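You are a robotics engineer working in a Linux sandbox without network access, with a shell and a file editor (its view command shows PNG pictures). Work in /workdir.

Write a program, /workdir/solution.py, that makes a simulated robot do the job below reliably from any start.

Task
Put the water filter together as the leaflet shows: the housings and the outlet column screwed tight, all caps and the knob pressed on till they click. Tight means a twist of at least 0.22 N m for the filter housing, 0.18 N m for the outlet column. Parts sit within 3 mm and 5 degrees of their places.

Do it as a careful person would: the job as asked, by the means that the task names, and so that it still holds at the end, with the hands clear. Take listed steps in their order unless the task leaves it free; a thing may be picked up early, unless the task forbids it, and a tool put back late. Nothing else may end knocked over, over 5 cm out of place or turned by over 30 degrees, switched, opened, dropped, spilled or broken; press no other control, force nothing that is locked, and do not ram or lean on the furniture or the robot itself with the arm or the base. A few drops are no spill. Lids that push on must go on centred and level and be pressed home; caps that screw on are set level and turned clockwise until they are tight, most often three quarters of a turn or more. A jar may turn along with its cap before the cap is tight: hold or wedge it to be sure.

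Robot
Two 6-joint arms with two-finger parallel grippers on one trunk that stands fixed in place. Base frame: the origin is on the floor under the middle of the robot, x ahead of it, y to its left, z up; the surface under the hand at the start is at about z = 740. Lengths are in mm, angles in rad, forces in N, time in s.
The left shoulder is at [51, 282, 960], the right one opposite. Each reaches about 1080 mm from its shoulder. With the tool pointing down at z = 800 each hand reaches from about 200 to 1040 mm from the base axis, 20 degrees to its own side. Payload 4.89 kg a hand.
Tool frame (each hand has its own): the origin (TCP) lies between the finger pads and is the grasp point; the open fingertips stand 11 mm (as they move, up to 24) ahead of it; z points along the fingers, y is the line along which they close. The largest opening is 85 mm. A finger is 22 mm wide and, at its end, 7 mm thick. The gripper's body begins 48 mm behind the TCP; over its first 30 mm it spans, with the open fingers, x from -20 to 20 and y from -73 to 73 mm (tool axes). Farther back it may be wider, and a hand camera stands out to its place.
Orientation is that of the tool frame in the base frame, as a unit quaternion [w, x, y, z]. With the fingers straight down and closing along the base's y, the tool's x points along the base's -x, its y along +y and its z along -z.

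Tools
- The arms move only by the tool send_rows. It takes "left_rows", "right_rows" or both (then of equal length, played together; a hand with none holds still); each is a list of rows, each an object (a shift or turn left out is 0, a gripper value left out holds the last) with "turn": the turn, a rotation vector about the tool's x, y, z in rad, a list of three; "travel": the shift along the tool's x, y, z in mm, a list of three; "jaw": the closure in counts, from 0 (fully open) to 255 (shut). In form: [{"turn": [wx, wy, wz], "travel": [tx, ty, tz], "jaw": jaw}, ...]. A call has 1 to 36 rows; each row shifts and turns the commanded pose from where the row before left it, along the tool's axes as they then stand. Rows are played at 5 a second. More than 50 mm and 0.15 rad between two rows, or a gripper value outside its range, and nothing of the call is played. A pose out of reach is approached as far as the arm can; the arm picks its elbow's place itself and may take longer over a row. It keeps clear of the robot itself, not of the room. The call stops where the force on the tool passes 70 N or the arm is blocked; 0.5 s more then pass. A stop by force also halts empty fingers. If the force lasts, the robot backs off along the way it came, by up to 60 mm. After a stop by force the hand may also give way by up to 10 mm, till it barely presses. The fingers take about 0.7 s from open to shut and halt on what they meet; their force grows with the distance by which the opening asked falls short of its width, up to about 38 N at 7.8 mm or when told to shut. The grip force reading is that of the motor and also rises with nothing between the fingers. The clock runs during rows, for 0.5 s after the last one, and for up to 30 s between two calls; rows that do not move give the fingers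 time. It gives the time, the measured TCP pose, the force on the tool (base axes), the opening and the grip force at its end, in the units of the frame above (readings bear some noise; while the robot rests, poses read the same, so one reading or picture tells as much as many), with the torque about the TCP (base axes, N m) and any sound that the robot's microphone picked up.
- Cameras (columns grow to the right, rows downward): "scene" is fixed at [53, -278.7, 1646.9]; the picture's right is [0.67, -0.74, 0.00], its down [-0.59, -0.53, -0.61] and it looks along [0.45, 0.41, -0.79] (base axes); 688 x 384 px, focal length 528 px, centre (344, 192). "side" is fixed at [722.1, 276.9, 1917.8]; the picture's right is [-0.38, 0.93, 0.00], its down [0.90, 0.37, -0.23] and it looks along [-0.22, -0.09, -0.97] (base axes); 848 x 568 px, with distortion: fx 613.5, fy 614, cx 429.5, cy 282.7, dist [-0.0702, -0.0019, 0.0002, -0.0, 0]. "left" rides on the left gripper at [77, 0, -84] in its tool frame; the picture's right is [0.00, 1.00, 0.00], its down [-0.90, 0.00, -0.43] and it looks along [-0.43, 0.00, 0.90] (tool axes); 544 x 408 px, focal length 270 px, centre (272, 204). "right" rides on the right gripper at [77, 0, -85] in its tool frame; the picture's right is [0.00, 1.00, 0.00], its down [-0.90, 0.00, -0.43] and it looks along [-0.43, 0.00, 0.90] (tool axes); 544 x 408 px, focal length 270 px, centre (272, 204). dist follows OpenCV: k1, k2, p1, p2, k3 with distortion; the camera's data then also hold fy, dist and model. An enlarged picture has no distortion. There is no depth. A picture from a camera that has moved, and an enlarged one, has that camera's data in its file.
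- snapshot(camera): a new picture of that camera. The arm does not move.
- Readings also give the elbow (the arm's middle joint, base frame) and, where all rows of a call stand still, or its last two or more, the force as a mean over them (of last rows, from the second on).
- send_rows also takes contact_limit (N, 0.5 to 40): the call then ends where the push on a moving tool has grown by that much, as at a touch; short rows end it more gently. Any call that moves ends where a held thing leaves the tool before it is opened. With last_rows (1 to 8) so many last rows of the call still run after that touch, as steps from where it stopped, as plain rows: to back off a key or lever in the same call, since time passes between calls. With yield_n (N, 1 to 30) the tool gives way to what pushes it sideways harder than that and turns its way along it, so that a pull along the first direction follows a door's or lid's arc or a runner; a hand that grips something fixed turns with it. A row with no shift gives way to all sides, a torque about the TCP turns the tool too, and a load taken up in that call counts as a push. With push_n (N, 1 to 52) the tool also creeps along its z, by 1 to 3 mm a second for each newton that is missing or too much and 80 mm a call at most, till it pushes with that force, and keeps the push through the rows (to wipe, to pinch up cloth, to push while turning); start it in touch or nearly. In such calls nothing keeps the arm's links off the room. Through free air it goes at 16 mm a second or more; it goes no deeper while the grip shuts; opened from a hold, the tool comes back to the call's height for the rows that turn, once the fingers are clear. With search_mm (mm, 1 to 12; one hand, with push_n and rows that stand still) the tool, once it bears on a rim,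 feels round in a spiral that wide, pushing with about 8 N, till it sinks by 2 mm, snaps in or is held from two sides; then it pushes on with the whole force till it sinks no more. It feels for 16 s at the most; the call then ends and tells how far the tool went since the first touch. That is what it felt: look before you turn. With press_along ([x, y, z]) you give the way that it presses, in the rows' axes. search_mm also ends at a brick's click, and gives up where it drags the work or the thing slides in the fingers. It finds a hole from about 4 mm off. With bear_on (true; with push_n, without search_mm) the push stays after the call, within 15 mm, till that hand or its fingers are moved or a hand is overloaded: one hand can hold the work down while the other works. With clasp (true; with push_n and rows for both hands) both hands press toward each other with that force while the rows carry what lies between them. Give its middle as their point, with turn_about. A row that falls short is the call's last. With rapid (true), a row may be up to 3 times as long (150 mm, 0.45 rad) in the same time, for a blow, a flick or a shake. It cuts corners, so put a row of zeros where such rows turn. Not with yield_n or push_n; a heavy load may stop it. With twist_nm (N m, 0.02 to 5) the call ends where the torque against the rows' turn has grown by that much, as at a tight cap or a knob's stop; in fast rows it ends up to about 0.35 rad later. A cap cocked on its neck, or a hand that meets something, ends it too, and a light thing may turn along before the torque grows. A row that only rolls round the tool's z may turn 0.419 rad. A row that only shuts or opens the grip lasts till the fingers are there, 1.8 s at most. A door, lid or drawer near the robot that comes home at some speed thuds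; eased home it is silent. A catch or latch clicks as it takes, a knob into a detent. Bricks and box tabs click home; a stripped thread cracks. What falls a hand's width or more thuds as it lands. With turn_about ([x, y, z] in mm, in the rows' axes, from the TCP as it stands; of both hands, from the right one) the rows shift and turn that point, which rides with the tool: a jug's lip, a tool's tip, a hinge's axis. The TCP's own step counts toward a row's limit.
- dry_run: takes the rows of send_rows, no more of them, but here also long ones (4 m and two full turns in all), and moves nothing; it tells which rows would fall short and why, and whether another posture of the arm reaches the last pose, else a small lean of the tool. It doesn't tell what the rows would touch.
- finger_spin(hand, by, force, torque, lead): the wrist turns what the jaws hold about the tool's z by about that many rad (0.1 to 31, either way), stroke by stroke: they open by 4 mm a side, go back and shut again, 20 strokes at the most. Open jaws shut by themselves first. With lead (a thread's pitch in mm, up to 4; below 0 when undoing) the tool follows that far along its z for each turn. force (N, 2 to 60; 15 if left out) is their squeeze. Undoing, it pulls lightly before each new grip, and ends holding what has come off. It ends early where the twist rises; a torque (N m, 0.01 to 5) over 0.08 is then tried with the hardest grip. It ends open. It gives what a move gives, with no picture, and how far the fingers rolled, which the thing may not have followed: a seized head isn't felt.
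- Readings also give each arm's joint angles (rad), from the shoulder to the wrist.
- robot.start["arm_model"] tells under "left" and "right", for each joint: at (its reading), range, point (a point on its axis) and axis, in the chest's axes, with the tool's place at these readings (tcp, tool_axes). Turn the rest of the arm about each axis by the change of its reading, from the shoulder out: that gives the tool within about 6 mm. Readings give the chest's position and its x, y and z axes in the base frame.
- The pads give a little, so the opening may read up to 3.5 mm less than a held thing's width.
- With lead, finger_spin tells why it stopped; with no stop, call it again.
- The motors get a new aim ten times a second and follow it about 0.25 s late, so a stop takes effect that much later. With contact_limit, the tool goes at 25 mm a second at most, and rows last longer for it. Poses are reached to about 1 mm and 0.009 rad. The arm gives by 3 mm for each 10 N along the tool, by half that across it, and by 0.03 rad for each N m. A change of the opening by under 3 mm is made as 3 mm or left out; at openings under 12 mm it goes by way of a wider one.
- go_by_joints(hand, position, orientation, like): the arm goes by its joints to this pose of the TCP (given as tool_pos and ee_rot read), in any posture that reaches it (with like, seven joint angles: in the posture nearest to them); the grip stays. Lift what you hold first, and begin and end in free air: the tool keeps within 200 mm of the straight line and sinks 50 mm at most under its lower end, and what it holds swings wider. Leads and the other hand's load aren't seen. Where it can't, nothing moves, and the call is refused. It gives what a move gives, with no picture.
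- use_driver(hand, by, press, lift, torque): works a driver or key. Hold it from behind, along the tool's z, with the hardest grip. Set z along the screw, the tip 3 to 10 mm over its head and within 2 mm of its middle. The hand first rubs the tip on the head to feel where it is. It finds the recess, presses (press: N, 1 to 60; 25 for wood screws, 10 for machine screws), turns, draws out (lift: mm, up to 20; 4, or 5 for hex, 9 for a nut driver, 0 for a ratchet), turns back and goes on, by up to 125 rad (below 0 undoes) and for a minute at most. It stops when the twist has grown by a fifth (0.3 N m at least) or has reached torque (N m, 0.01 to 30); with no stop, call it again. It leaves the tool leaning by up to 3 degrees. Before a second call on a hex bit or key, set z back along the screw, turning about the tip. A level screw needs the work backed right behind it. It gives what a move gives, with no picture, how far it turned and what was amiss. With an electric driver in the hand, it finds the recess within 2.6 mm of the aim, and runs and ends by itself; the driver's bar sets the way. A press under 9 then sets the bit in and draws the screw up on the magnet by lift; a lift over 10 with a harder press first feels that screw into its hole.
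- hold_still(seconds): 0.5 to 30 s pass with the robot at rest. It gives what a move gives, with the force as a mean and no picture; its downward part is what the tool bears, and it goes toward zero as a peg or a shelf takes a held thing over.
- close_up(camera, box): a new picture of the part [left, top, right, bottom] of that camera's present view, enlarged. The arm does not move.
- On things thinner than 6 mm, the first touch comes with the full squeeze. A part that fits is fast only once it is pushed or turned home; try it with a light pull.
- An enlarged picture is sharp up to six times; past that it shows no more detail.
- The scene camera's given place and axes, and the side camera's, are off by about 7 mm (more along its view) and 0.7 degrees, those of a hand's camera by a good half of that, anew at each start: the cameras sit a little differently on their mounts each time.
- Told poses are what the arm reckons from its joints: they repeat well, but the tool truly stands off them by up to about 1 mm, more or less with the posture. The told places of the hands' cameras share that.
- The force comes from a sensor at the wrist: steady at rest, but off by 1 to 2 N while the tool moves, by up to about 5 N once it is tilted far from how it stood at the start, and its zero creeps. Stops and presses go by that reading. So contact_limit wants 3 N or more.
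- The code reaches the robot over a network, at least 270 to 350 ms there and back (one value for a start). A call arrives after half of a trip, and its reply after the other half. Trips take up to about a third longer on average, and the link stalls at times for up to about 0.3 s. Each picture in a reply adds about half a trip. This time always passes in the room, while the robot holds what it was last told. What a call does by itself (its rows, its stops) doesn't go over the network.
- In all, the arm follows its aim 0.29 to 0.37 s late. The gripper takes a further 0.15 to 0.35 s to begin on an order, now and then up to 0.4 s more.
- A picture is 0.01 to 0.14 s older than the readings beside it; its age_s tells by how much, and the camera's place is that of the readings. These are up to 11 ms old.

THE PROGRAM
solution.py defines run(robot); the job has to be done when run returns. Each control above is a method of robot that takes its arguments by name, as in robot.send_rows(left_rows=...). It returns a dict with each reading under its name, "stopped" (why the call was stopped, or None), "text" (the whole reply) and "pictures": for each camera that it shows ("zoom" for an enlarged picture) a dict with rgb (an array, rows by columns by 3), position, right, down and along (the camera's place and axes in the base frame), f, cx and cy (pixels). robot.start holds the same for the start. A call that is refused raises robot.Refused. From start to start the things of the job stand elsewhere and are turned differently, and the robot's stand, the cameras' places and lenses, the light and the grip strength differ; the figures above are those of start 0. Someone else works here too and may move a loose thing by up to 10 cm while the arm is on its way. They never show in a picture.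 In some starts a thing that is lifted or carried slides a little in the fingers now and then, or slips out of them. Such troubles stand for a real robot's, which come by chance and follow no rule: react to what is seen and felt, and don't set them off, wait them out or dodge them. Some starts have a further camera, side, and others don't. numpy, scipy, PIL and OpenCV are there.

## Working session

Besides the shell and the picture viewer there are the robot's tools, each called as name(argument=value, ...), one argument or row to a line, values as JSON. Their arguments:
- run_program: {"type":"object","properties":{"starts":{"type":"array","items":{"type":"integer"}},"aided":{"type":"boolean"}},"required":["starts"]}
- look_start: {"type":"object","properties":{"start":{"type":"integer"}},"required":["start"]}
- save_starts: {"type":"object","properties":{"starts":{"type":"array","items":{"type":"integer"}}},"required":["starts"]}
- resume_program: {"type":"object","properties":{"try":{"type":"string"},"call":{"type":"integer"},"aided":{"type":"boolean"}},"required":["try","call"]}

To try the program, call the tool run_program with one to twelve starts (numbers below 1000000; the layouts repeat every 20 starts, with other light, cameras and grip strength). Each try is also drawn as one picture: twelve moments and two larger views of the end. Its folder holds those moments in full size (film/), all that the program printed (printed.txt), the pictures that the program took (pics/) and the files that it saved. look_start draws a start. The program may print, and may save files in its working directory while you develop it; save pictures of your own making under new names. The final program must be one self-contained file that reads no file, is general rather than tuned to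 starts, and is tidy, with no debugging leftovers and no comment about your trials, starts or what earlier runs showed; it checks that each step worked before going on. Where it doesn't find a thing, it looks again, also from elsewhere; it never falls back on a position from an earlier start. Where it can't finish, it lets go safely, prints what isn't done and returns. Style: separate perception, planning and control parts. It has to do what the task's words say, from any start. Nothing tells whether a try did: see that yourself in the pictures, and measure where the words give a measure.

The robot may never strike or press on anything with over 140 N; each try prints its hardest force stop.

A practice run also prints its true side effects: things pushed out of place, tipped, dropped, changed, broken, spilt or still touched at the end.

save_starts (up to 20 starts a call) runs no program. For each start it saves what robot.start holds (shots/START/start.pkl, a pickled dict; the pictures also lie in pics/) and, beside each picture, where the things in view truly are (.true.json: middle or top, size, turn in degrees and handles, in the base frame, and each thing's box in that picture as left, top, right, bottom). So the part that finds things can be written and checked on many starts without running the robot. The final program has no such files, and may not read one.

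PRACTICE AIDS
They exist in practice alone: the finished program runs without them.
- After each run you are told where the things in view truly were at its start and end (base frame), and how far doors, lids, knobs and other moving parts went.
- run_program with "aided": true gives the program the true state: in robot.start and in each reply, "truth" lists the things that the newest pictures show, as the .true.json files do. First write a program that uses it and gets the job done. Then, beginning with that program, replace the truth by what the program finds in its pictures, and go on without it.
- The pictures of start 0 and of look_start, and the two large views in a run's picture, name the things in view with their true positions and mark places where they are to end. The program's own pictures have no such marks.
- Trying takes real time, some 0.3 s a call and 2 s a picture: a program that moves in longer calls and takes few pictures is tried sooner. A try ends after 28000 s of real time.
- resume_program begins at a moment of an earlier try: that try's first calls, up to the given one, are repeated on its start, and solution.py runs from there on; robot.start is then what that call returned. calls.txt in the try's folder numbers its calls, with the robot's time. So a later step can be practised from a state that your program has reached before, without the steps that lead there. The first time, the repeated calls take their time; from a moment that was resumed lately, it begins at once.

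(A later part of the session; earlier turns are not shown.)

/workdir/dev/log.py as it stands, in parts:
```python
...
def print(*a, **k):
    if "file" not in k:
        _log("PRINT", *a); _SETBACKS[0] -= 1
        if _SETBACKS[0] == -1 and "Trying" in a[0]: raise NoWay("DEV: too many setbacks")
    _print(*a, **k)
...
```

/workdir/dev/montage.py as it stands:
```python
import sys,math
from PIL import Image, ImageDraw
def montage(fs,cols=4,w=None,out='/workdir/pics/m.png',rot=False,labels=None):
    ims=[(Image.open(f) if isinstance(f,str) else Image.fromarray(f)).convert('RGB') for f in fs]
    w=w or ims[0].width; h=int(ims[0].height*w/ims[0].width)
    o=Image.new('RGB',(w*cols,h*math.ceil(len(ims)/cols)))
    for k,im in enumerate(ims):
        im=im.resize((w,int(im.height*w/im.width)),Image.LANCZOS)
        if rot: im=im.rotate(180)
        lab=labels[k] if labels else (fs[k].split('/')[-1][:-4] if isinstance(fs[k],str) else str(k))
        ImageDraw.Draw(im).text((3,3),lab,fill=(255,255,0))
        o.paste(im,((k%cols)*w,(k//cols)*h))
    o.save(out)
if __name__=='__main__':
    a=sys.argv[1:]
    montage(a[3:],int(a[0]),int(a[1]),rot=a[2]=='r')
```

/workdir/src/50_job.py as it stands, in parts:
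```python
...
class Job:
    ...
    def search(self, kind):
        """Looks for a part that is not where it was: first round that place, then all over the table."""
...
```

View /workdir/pics/m.png

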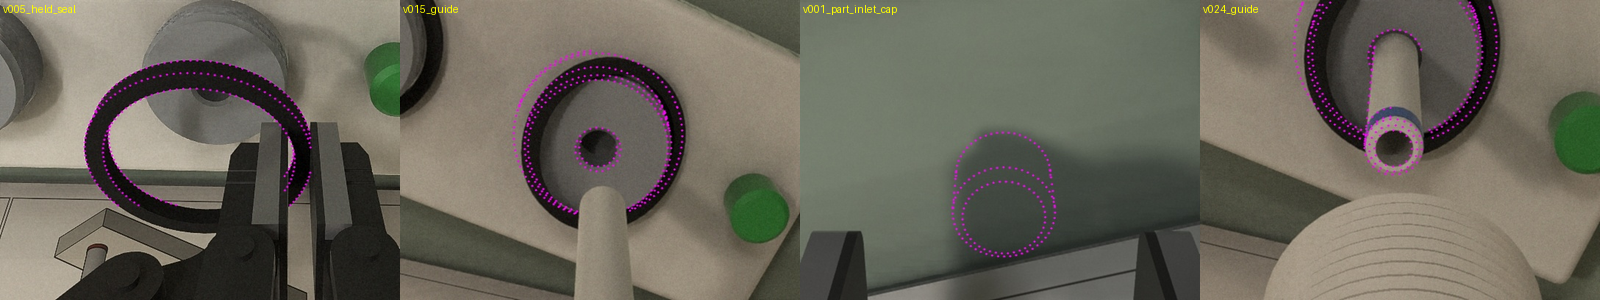

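```bash
cd /workdir && python3 dev/montage.py 3 544 n runs/024_start6/v017*.jpg runs/024_start6/v020*.jpg runs/024_start6/v026*.jpg; cat > dev/stat.py <<'EOF'
import re,sys,glob,numpy as np,collections
np.set_printoptions(precision=2,suppress=True,linewidth=200)
D=collections.defaultdict(list)
for f in sys.argv[1:]:
    kind=None
    for l in open(f):
        if 'STEP' in l: kind=re.search(r'STEP \d+ (.*) real',l)[1]
        m=re.search(r'   (sight|held |guide) (v\d+) .*?d \[(.*?)\].*sup (\S+) scale (\S+)',l)
        if m:
            t=re.search(r'turn \[(.*?)\]',l); D[m[1],kind].append((f.split('/')[1][:],m[2],np.r_[np.array(m[3].split(),float),float(m[4]),float(m[5]),np.array(t[1].split(),float) if t else np.zeros(3)]))
for k in sorted(D):
    A=np.array([x[2] for x in D[k]]); print(k[0],'%-18s'%k[1],'n %2d'%len(A),'d',np.median(A[:,:3],0),'sd',A[:,:3].std(0),'sup %.2f..%.2f'%(A[:,3].min(),np.median(A[:,3])),'scale %.3f'%np.median(A[:,4]), 'turn sd',A[:,5:7].std(0) if k[0]=='held ' else '')
for k in sorted(D):
    for r,v,a in D[k]:
        if k[0]=='held ' and (np.abs(a[:3]).max()>2 or np.abs(a[5:]).max()>2.5) or a[3]<0.45 or k[0]=='guide' and np.abs(a[:3]).max()>2: print('  ',k,r,v,a)
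EOF
python3 dev/stat.py runs/024_start*/log.txt
```

```text
guide carbon cartridge   n  2 d [ 0.43 -0.28 -0.  ] sd [0.65 0.12 0.11] sup 0.67..0.69 scale 0.999 turn sd 
guide housing            n  5 d [0.06 0.11 0.  ] sd [0.44 1.32 0.2 ] sup 0.46..0.51 scale 1.000 turn sd 
guide inlet cap          n  9 d [0.19 0.03 0.32] sd [0.29 0.36 0.12] sup 0.74..0.83 scale 1.007 turn sd 
guide resin cartridge    n  2 d [-1.07  0.56 -0.01] sd [0.75 0.58 0.04] sup 0.69..0.70 scale 1.000 turn sd 
guide retainer cap       n  6 d [-0.14 -0.15 -0.02] sd [0.42 0.35 0.17] sup 0.41..0.46 scale 1.000 turn sd 
guide riser pipe         n 15 d [-0.03  0.    0.03] sd [0.18 0.32 0.03] sup 0.39..0.70 scale 1.001 turn sd 
guide seal               n 22 d [ 0.04  0.01 -0.08] sd [0.24 0.23 0.04] sup 0.52..0.65 scale 0.998 turn sd 
guide sediment cartridge n  2 d [ 0.52 -0.16 -0.06] sd [0.07 0.76 0.09] sup 0.48..0.60 scale 0.997 turn sd 
held  carbon cartridge   n  2 d [-0.25  0.05  0.21] sd [0.02 0.36 0.14] sup 0.58..0.61 scale 0.998 turn sd [0.04 0.12]
held  housing            n 11 d [ 0.46 -0.01 -0.06] sd [0.99 0.91 3.53] sup 0.30..0.38 scale 1.000 turn sd [0.27 2.07]
held  inlet cap          n  9 d [-0.03 -0.04 -0.27] sd [0.5  0.35 0.74] sup 0.67..0.70 scale 1.002 turn sd [0.18 0.13]
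held  resin cartridge    n  2 d [0.28 0.39 0.21] sd [0.18 0.15 0.35] sup 0.64..0.66 scale 1.004 turn sd [0.11 0.01]
held  retainer cap       n  6 d [ 0.18  0.06 -0.3 ] sd [0.42 0.18 1.24] sup 0.72..0.77 scale 1.000 turn sd [0.17 0.2 ]
held  riser pipe         n 17 d [-0.34 -0.15 -0.35] sd [0.82 0.31 0.89] sup 0.61..0.74 scale 1.007 turn sd [0.18 0.64]
held  seal               n 22 d [ 0.21  0.64 -0.46] sd [0.55 0.54 0.5 ] sup 0.70..0.89 scale 1.003 turn sd [0.63 2.16]
held  sediment cartridge n  2 d [-0.11  0.42  0.28] sd [0.37 0.14 0.1 ] sup 0.52..0.59 scale 1.001 turn sd [0.04 0.02]
sight carbon cartridge   n  2 d [ 0.4   0.25 -0.05] sd [1.06 0.33 0.03] sup 0.64..0.65 scale 0.998 turn sd 
sight housing            n  7 d [-0.06  0.19  0.12] sd [1.82 4.55 0.07] sup 0.06..0.52 scale 1.005 turn sd 
sight inlet cap          n 10 d [0.03 0.1  0.04] sd [2.91 1.03 0.04] sup 0.14..0.82 scale 1.002 turn sd 
sight resin cartridge    n  3 d [ 0.03 -0.1  -0.07] sd [4.26 3.13 0.03] sup 0.08..0.66 scale 0.997 turn sd 
sight retainer cap       n  6 d [0.18 1.31 0.02] sd [0.3  0.65 0.09] sup 0.67..0.75 scale 1.001 turn sd 
sight riser pipe         n 12 d [-0.35  0.22  0.06] sd [0.64 1.08 0.03] sup 0.61..0.73 scale 1.003 turn sd 
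sight seal               n 23 d [-0.03 -0.38  0.14] sd [0.43 0.48 0.05] sup 0.88..0.94 scale 1.006 turn sd 
sight sediment cartridge n  2 d [-0.15  0.35 -0.03] sd [0.   0.52 0.05] sup 0.67..0.69 scale 0.999 turn sd 
   ('guide', 'housing') 024_start10 v045 [ 0.01  2.04 -0.32  0.51  0.98  0.    0.    0.  ]
   ('guide', 'housing') 024_start10 v047 [-0.58  2.4   0.14  0.46  1.01  0.    0.    0.  ]
   ('guide', 'retainer cap') 024_start10 v034 [-0.18 -0.52  0.12  0.41  1.    0.    0.    0.  ]
   ('guide', 'retainer cap') 024_start10 v037 [ 0.82  0.2  -0.11  0.43  1.    0.    0.    0.  ]
   ('guide', 'riser pipe') 024_start10 v015 [ 0.28 -0.73  0.03  0.39  1.    0.    0.    0.  ]
   ('held ', 'housing') 024_start1 v049 [ -1.33   1.27 -12.01   0.3    1.     0.07   6.27   0.  ]
   ('held ', 'housing') 024_start10 v044 [ 1.11  0.62  0.16  0.44  1.   -0.16  0.72 -0.  ]
   ('held ', 'housing') 024_start10 v046 [ 1.55 -1.7  -0.06  0.38  1.    0.58  0.81 -0.  ]
   ('held ', 'housing') 024_start10 v048 [-0.71  0.96  2.14  0.34  1.   -0.06 -2.82  0.  ]
   ('held ', 'housing') 024_start10 v050 [ 0.46 -0.32 -0.04  0.34  1.    0.1   0.22 -0.  ]
   ('held ', 'housing') 024_start10 v052 [ 0.25 -0.01  0.04  0.36  1.    0.07  0.09 -0.  ]
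   ('held ', 'housing') 024_start10 v053 [-0.31 -1.44 -0.65  0.38  1.    0.53  0.25 -0.  ]
   ('held ', 'inlet cap') 024_start1 v002 [-0.42  0.21 -2.28  0.67  1.   -0.14 -0.32 -0.  ]
   ('held ', 'retainer cap') 024_start10 v033 [-0.66  0.27 -3.32  0.77  1.   -0.15  0.23  0.  ]
   ('held ', 'riser pipe') 024_start6 v020 [ 0.94 -0.75 -3.79  0.62  1.   -0.16 -1.41  0.  ]
   ('held ', 'seal') 024_start4 v008 [ 1.18  0.62 -0.47  0.93  1.01  0.34 -0.4   2.65]
   ('held ', 'seal') 024_start7 v005 [ 0.22  0.59 -0.2   0.92  1.01 -0.   -3.16  3.21]
   ('held ', 'seal') 024_start8 v005 [-0.27  1.3  -1.63  0.81  1.    1.36  8.05 -1.41]
   ('held ', 'seal') 024_start9 v009 [-0.07  0.67 -0.45  0.92  1.    1.29 -2.86  2.32]
   ('sight', 'housing') 024_start1 v043 [0.76 0.44 0.18 0.43 1.01 0.   0.   0.  ]
   ('sight', 'housing') 024_start1 v046 [  4.78 -12.74   0.01   0.06   1.     0.     0.     0.  ]
   ('sight', 'housing') 024_start10 v043 [-0.06  1.13  0.12  0.33  1.    0.    0.    0.  ]
   ('sight', 'inlet cap') 024_start9 v001 [ 9.48 -2.11  0.06  0.14  1.    0.    0.    0.  ]
   ('sight', 'resin cartridge') 024_start10 v028 [-8.9  -6.52 -0.01  0.08  1.    0.    0.    0.  ]
```

View /workdir/pics/m.png

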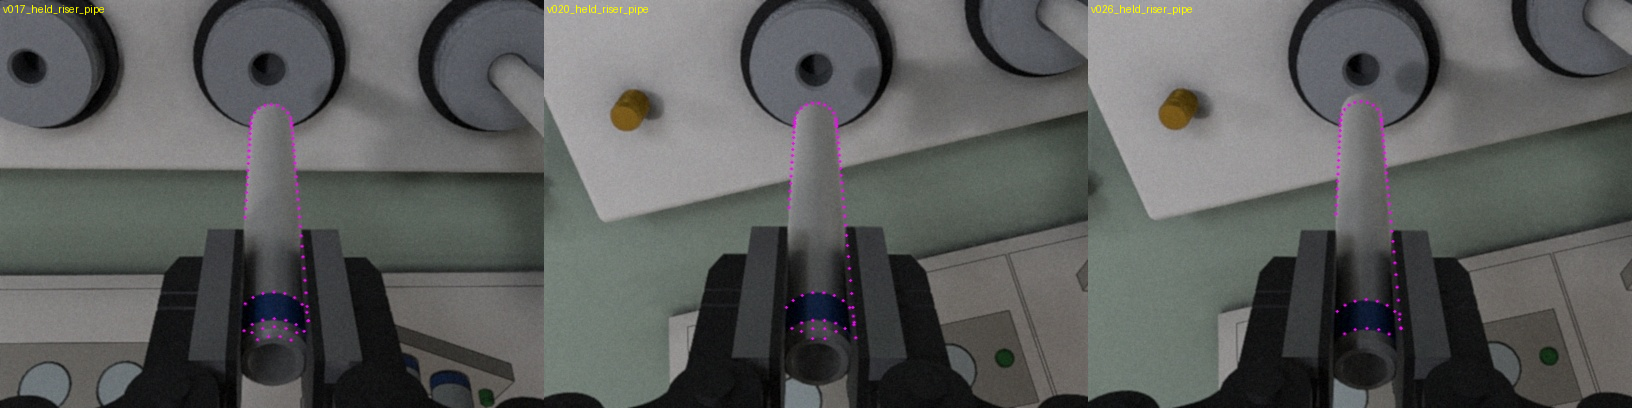

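```bash
cd /workdir; ls; wc -l src/*.py
```

```text
__pycache__
build.sh
dev
pics
runs
shots
solution.py
src
start0
truth.py
   97 src/00_head.py
  120 src/10_solids.py
  177 src/12_kit.py
   39 src/14_hand.py
  184 src/20_vision.py
   98 src/22_colour.py
  261 src/24_survey.py
   58 src/26_measure.py
   55 src/28_scene.py
   72 src/30_arm.py
  283 src/32_plan.py
  115 src/40_control.py
  391 src/50_job.py
   13 src/90_run.py
 1963 total
```

```bash
cd /workdir; cat src/00_head.py src/10_solids.py src/12_kit.py src/14_hand.py
```

```text
"""Puts the water filter together as its leaflet shows.

The file has four parts: the kit's geometry, perception, planning and control.
Lengths are in mm and angles in rad, in the robot's base frame unless said otherwise.
"""
import contextlib
import functools
import itertools
import math
from dataclasses import dataclass, field, replace

import cv2
import numpy as np
from scipy import ndimage
from scipy.optimize import least_squares
from scipy.spatial.transform import Rotation

TABLE_Z = 740.0
UP = np.array([0.0, 0.0, 1.0])
DOWN = np.diag([-1.0, 1.0, -1.0])
HANDS = ("left", "right")


def unit(v):
    v = np.asarray(v, float)
    return v / np.linalg.norm(v, axis=-1, keepdims=True)


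def dot(a, b):
    return (a * b).sum(-1)


def turn(vector):
    return Rotation.from_rotvec(vector).as_matrix()


def turn_of(matrix):
    return Rotation.from_matrix(matrix).as_rotvec()


def heading(yaw):
    return np.array([math.cos(yaw), math.sin(yaw), 0.0])


def yaw_of(v):
    return math.atan2(v[1], v[0])


def wrap(angle):
    return (angle + math.pi) % (2 * math.pi) - math.pi


def at_height(p, z):
    return np.array([p[0], p[1], z], float)


def flat_distance(a, b):
    return math.hypot(a[0] - b[0], a[1] - b[1])


def turn_onto(a, b):
    """The least rotation that takes direction a to direction b."""
    axis = np.cross(a, b)
    sine = np.linalg.norm(axis)
    if sine < 1e-9:
        other = UP if abs(a[2]) < 0.9 else heading(0)
        return np.eye(3) if a @ b > 0 else turn(math.pi * unit(np.cross(a, other)))
    return turn(axis / sine * math.atan2(sine, a @ b))


@dataclass
class Pose:
    p: np.ndarray
    R: np.ndarray = field(default_factory=lambda: np.eye(3))

    def __matmul__(self, other):
        return Pose(self.p + self.R @ other.p, self.R @ other.R)

    def inverse(self):
        return Pose(-self.R.T @ self.p, self.R.T)

    def to_world(self, points):
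        return np.asarray(points, float) @ self.R.T + self.p

    def to_local(self, points):
        return (np.asarray(points, float) - self.p) @ self.R

    def shifted(self, by):
        return Pose(self.p + by, self.R)

    @property
    def axis(self):
        return self.R[:, 2]

    @property
    def lean(self):
        return math.acos(np.clip(self.R[2, 2], -1, 1))


# ======================================================================================
# Geometry: solids, the kit and the hand
# ======================================================================================

def circle(radius, height, count):
    angles = np.linspace(0, 2 * math.pi, count, endpoint=False)
    return np.stack([radius * np.cos(angles), radius * np.sin(angles), np.full(count, height)], 1)


@dataclass
class Round:
    """A turned piece about its own z. Outline points are (radius, height), from the foot up.

    rims are the circles that show as edges; squash narrows a soft piece along its y.
    """
    outline: tuple
    bore: float = 0.0
    rims: tuple = ()
    at: Pose = field(default_factory=lambda: Pose(np.zeros(3)))
    sides: bool = True
    squash: float = 1.0

    @property
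    def radius(self):
        return max(r for r, _ in self.outline)

    @property
    def span(self):
        return self.outline[0][1], self.outline[-1][1]

    @property
    def sphere(self):
        low, high = self.span
        return UP * (low + high) / 2, math.hypot(self.radius, (high - low) / 2)

    @property
    def corners(self):
        return np.concatenate([circle(r, h, 24) for r, h in self.outline])

    def distance(self, q):
        radii, heights = zip(*self.outline)
        r = np.hypot(q[..., 0], q[..., 1] / self.squash)
        across = r - np.interp(q[..., 2], heights, radii)
        if self.bore:
            across = np.maximum(across, self.bore - r)
        along = np.maximum(heights[0] - q[..., 2], q[..., 2] - heights[-1])
        outside = np.hypot(np.maximum(across, 0), np.maximum(along, 0))
        return outside + np.minimum(np.maximum(across, along), 0)

    def edges(self, eye, step):
        """Points and tangents of the rims and of the side outlines as seen from eye."""
        points, tangents = [np.zeros((0, 3))], [np.zeros((0, 3))]
        for r, h in self.rims:
            points.append(circle(r, h, max(10, int(2 * math.pi * r / step))))
            tangents.append(np.cross(UP, points[-1]) / r)
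        away = math.hypot(eye[0], eye[1])
        for (r0, h0), (r1, h1) in zip(self.outline, self.outline[1:]):
            if not self.sides or r0 != r1 or away < 1.3 * r0 or h1 - h0 < 3:
                continue
            sight = math.hypot(away, eye[2] - (h0 + h1) / 2)
            heights = np.linspace(h0 + 0.5, h1 - 0.5, max(2, int((h1 - h0) * away / sight / step)))
            for side in (-1, 1):
                foot = r0 * heading(yaw_of(eye) + side * math.acos(r0 / away))
                points.append(foot + heights[:, None] * UP)
                tangents.append(np.tile(UP, (len(heights), 1)))
        scale = np.array([1.0, self.squash, 1.0])
        return np.concatenate(points) * scale, np.concatenate(tangents) * scale


@dataclass
class Block:
    """A box about its own origin."""
    half: np.ndarray
    at: Pose

    @property
    def sphere(self):
        return np.zeros(3), float(np.linalg.norm(self.half))

    @property
    def corners(self):
        return self.half * list(itertools.product((-1, 1), repeat=3))

    def distance(self, q):
        out = np.abs(q) - self.half
        return np.linalg.norm(np.maximum(out, 0), axis=-1) + np.minimum(out.max(-1), 0)


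def block(xs, ys, zs):
    bounds = np.array([sorted(xs), sorted(ys), sorted(zs)], float)
    return Block((bounds[:, 1] - bounds[:, 0]) / 2, Pose(bounds.mean(1)))


def rod(start, end, radius, sides=True):
    along = np.array(end, float) - start
    outline = ((radius, 0.0), (radius, float(np.linalg.norm(along))))
    return Round(outline, at=Pose(np.array(start, float), turn_onto(UP, unit(along))), sides=sides)


def placed(pieces, pose):
    return [replace(piece, at=pose @ piece.at) for piece in pieces]


def distance_to(pieces, points, limit=60.0):
    """Signed distance of points from the nearest piece, cut off at limit."""
    flat = points.reshape(-1, 3)
    nearest = np.full(len(flat), float(limit))
    low, high = flat.min(0, initial=np.inf), flat.max(0, initial=-np.inf)
    for piece in pieces:
        centre, radius = piece.sphere
        centre = piece.at.to_world(centre)
        if (np.maximum(low - centre, centre - high) > radius + limit).any():
            continue
        offset = flat - centre
        near = np.einsum("ij,ij->i", offset, offset) < (radius + limit) ** 2
        if near.any():
            nearest[near] = np.minimum(nearest[near], piece.distance(piece.at.to_local(flat[near])))
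    return nearest.reshape(points.shape[:-1])


def chamfered(radius, foot, top, chamfer, bore=0.0, rims=(), at=(0.0, 0.0, 0.0)):
    outline = ((radius, foot), (radius, top - chamfer), (radius - chamfer, top))
    return Round(outline, bore, outline + tuple(rims), Pose(np.array(at, float)))


def ring(radius, bore, height):
    outline = ((radius, 0.0), (radius, height))
    return Round(outline, bore, outline + ((bore, 0.0), (bore, height)))


def spout_model():
    path = [(16, 0, 10), (22, 0, 11.5), (57.5, 0, 33.5), (67, 0, 34.5), (81, 0, 30), (87, 0, 19), (88, 0, 12)]
    arm = [rod(a, b, 5.0, sides=math.dist(a, b) > 12) for a, b in zip(path, path[1:])]
    return [ring(16.0, 7.5, 20.0)] + arm + [rod((88, 0, 12), (88, 0, 0), 6.0, sides=False)]


@dataclass(frozen=True)
class Patch:
    """A stretch of a part that shows in one colour."""
    colour: str
    radius: float
    low: float
    high: float
    bore: float = 0.0

    @property
    def stands_out(self):
        return self.colour != "mirror"


@dataclass(eq=False)
class Kind:
    """A kind of part, upright with its foot at the origin.

    width is what the fingers close on, aside how far from the axis they do so, and tips how far over
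    the foot they end. A soft part is held with a slight squash. rest is the height of the foot in the
    kit, holder the reach and height of what it stands in there. socket is the radius of a cap's hole.
    """
    name: str
    count: int
    model: list
    patches: tuple
    width: float
    tips: float
    aside: float = 0.0
    squash: float = 0.0
    rest: float = 0.0
    holder: tuple = ()
    socket: float = 0.0

    @property
    def radius(self):
        return self.model[0].radius

    @property
    def height(self):
        return max(piece.span[1] for piece in self.model if not piece.at.p.any())

    @property
    def is_ring(self):
        return self.height < self.radius / 2


def cap(name, count, colour, radius, height, chamfer, socket):
    return Kind(name, count, [chamfered(radius, 0.0, height, chamfer)], (Patch(colour, radius, 0.0, height),),
                2 * radius, 4.0, socket=socket)


def cartridge(name, colour):
    body = chamfered(20.0, 0.0, 72.0, 1.0, 6.6, ((8.0, 72.0), (6.6, 70.6)))
    return Kind(name, 1, [body], (Patch(colour, 20.0, 0.0, 72.0),), 40.0, 46.0)


INLET_CAP = cap("inlet cap", 1, "green", 10.0, 18.0, 2.0, 5.5)
RETAINER = cap("retainer cap", 3, "blue", 14.5, 16.5, 1.5, 6.5)
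KNOB = cap("knob", 1, "black", 15.0, 20.0, 3.0, 7.5)
CARTRIDGES = (cartridge("sediment cartridge", "white"), cartridge("carbon cartridge", "black"),
              cartridge("resin cartridge", "yellow"))
SEAL = Kind("seal", 3, [ring(28.6, 24.2, 5.0)], (Patch("black", 28.6, 0.0, 5.0, 24.2),),
            6.4, 2.0, aside=26.2, rest=16.0, holder=(68.0, 8.0))
WASHER = Kind("outlet washer", 1, [ring(14.0, 6.4, 5.0)], (Patch("red", 14.0, 0.0, 5.0, 6.4),),
              28.0, -1.0, squash=2.3, rest=16.0, holder=(68.0, 8.0))
RISER = Kind("riser pipe", 3, [chamfered(6.0, 0.0, 100.0, 1.0, 3.9, ((3.9, 100.0), (6.0, 90.0), (6.0, 97.0)))],
             (Patch("bluish", 6.0, 90.0, 97.0), Patch("white", 6.0, 25.0, 89.0)),
             12.0, 74.0, rest=8.0, holder=(40.0, 32.0))
HOUSING = Kind("housing", 3, [Round(((28.6, 0.0), (28.6, 18.0), (27.5, 18.01), (27.5, 111.0), (24.5, 114.0)),
                                    rims=((28.6, 0.0), (28.6, 18.0), (27.5, 111.0), (24.5, 114.0)))],
               (Patch("blue", 28.6, 0.0, 18.0), Patch("clear", 27.5, 20.0, 111.0)), 57.0, 88.0)
COLUMN = Kind("outlet column", 1, [chamfered(13.0, 0.0, 115.0, 0.6), chamfered(6.9, 115.0, 146.0, 1.0)],
              (Patch("yellow", 6.9, 115.0, 146.0), Patch("mirror", 13.0, 0.0, 105.0)), 26.5, 93.0)
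SPOUT = Kind("spout", 1, spout_model(), (Patch("chrome", 16.0, 0.0, 20.0, 7.5),), 32.0, 3.0)
KINDS = (HOUSING, *CARTRIDGES, SEAL, WASHER, COLUMN, RISER, RETAINER, INLET_CAP, KNOB, SPOUT)

# The base's own frame: the origin is on the table under its middle, x runs from IN to OUT.
DECK, BOSS_TOP = 32.0, 49.0
INLET_X, BOSS_X, OUTLET_X = -160.0, (-100.0, -14.0, 72.0), 146.0
SLAB = block((-180, 180), (-50, 50), (0, DECK))
BOSSES = [chamfered(23.9, DECK, BOSS_TOP, 1.2, 6.15, ((7.35, BOSS_TOP), (6.15, 47.8)), (x, 0, 0)) for x in BOSS_X]
STUDS = [chamfered(4.9, DECK, 44.0, 1.0, at=(INLET_X, 0, 0)), chamfered(5.8, DECK, 49.0, 1.1, at=(OUTLET_X, 0, 0))]
BASE_MODEL = BOSSES + STUDS


@dataclass(eq=False)
class Part:
    """A part at its last known pose; score tells how much it looked like its kind."""
    kind: Kind
    pose: Pose
    score: float = 1.0

    @property
    def pieces(self):
        return placed(self.kind.model, self.pose)

    @property
    def middle(self):
        return self.pose.to_world(UP * self.kind.height / 2)

    @property
    def level(self):
        """The height of its lowest point over the table."""
        lean = self.pose.lean
        return (self.middle[2] - TABLE_Z - abs(math.cos(lean)) * self.kind.height / 2
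                - math.sin(lean) * self.kind.radius)


def upright(point, height=0.0, yaw=0.0):
    return Pose(at_height(point, TABLE_Z + height), turn(UP * yaw))


def resting(kind, point, lean, yaw=0.0, level=0.0):
    """The pose of a part with its middle over the point and its top leaning toward yaw."""
    rotation = turn(UP * yaw) @ turn((0.0, lean, 0.0))
    rise = abs(math.cos(lean)) * kind.height / 2 + abs(math.sin(lean)) * kind.radius
    return Pose(at_height(point, TABLE_Z + level + rise) - rotation[:, 2] * kind.height / 2, rotation)


@dataclass(eq=False)
class Step:
    """One step of the leaflet: which part goes where along the base, and how it is fixed.

    The heights are those of the part's foot over the table: where it meets the guide that takes it,
    how far it sinks while it is held and lightly pushed, and where it ends.
    """
    kind: Kind
    x: float
    guide: Round
    entry: float
    rest: float
    seat: float
    fixing: str
    lead: float = 0.0
    torque: float = 0.0
    spread: float = 0.0


def leaflet_steps():
    """lead and torque belong to threads; spread is the opening with which fingertips press a ring home."""
    inlet, outlet = STUDS
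    risers = [chamfered(6.0, 122.0, 134.0, 1.0, 3.9, ((3.9, 134.0), (6.0, 131.0)), (x, 0, 0)) for x in BOSS_X]
    pin = chamfered(6.9, 172.5, 183.0, 1.0, at=(OUTLET_X, 0, 0))
    steps = [Step(INLET_CAP, INLET_X, inlet, 44.0, 36.0, DECK, "snap")]
    steps += [Step(SEAL, x, boss, BOSS_TOP, 47.0, DECK, "press", spread=51.5) for x, boss in zip(BOSS_X, BOSSES)]
    steps += [Step(RISER, x, boss, BOSS_TOP, 34.0, 34.0, "slide") for x, boss in zip(BOSS_X, BOSSES)]
    steps += [Step(kind, x, riser, 134.0, BOSS_TOP, BOSS_TOP, "slide") for kind, x, riser in zip(CARTRIDGES, BOSS_X, risers)]
    steps += [Step(RETAINER, x, riser, 134.0, 126.0, 121.4, "snap") for x, riser in zip(BOSS_X, risers)]
    steps += [Step(HOUSING, x, boss, BOSS_TOP, 43.4, 37.0, "screw", 2.3, 0.36) for x, boss in zip(BOSS_X, BOSSES)]
    return steps + [Step(WASHER, OUTLET_X, outlet, 49.0, 43.0, DECK, "press", spread=19.5),
                    Step(COLUMN, OUTLET_X, outlet, 49.0, 45.0, 37.0, "screw", 1.45, 0.30),
                    Step(SPOUT, OUTLET_X, pin, 183.0, 152.0, 152.0, "slide"),
                    Step(KNOB, OUTLET_X, pin, 183.0, 176.0, 172.3, "snap")]


def seat_pose(base, step, height):
    """Where the step's part stands at that height; its x points to the base's labelled side."""
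    return base @ Pose(np.array([step.x, 0.0, height]), turn(-UP * math.pi / 2))


FULL_OPENING = 85.0
LENS_F, PICTURE_SIZE = 270.5, np.array([544.0, 408.0])
CAMERA = Pose(np.array([77.0, 0.0, -84.5]), np.array([[0.0, -0.902, -0.432], [1.0, 0.0, 0.0], [0.0, -0.432, 0.902]]))


def tip_reach(opening):
    """How far the fingertips stand ahead of the TCP."""
    return float(np.interp(opening, (0, 15, 32, 45, 58, 72, 85), (24.1, 24.3, 23.2, 21.7, 19.5, 15.8, 11.0)))


def hand_model(opening):
    """The gripper in its tool frame: four blocks for the fingers, then links, body and camera."""
    half, tip = opening / 2, tip_reach(opening)
    pieces = [block((-11, 11), (side * half, side * (half + thick)), (tip - back, tip - front))
              for side in (-1, 1) for thick, back, front in ((7.5, 8, 0), (13, 38, 6))]
    pieces += [block((-14, 14), (side * max(half - 6, 0), side * (half + 34)), (tip - 58, tip - 36)) for side in (-1, 1)]
    knuckles = 64 + 0.13 * opening
    pieces += [block((-20, 20), (-knuckles, knuckles), (-90, min(tip - 58, -44))),
               block((-54, 38), (-38, 38), (-150, -85)),
               block((38, 98), (-18, 18), (-125, -80))]
    return pieces


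def skin(pieces, spacing=11.0):
    """Points on the surfaces of the pieces."""
    points = []
    for piece in pieces:
        if isinstance(piece, Block):
            axes = [np.linspace(-h, h, max(2, math.ceil(2 * h / spacing) + 1)) for h in piece.half]
            grid = np.stack(np.meshgrid(*axes), -1).reshape(-1, 3)
            local = grid[(np.abs(grid) >= piece.half - 1e-6).any(1)]
        else:
            low, high = piece.span
            heights = np.linspace(low, high, max(2, math.ceil((high - low) / spacing) + 1))
            local = np.concatenate([circle(piece.radius, h, max(8, int(7 * piece.radius / spacing))) for h in heights])
        points.append(piece.at.to_world(local))
    return np.concatenate(points)
```

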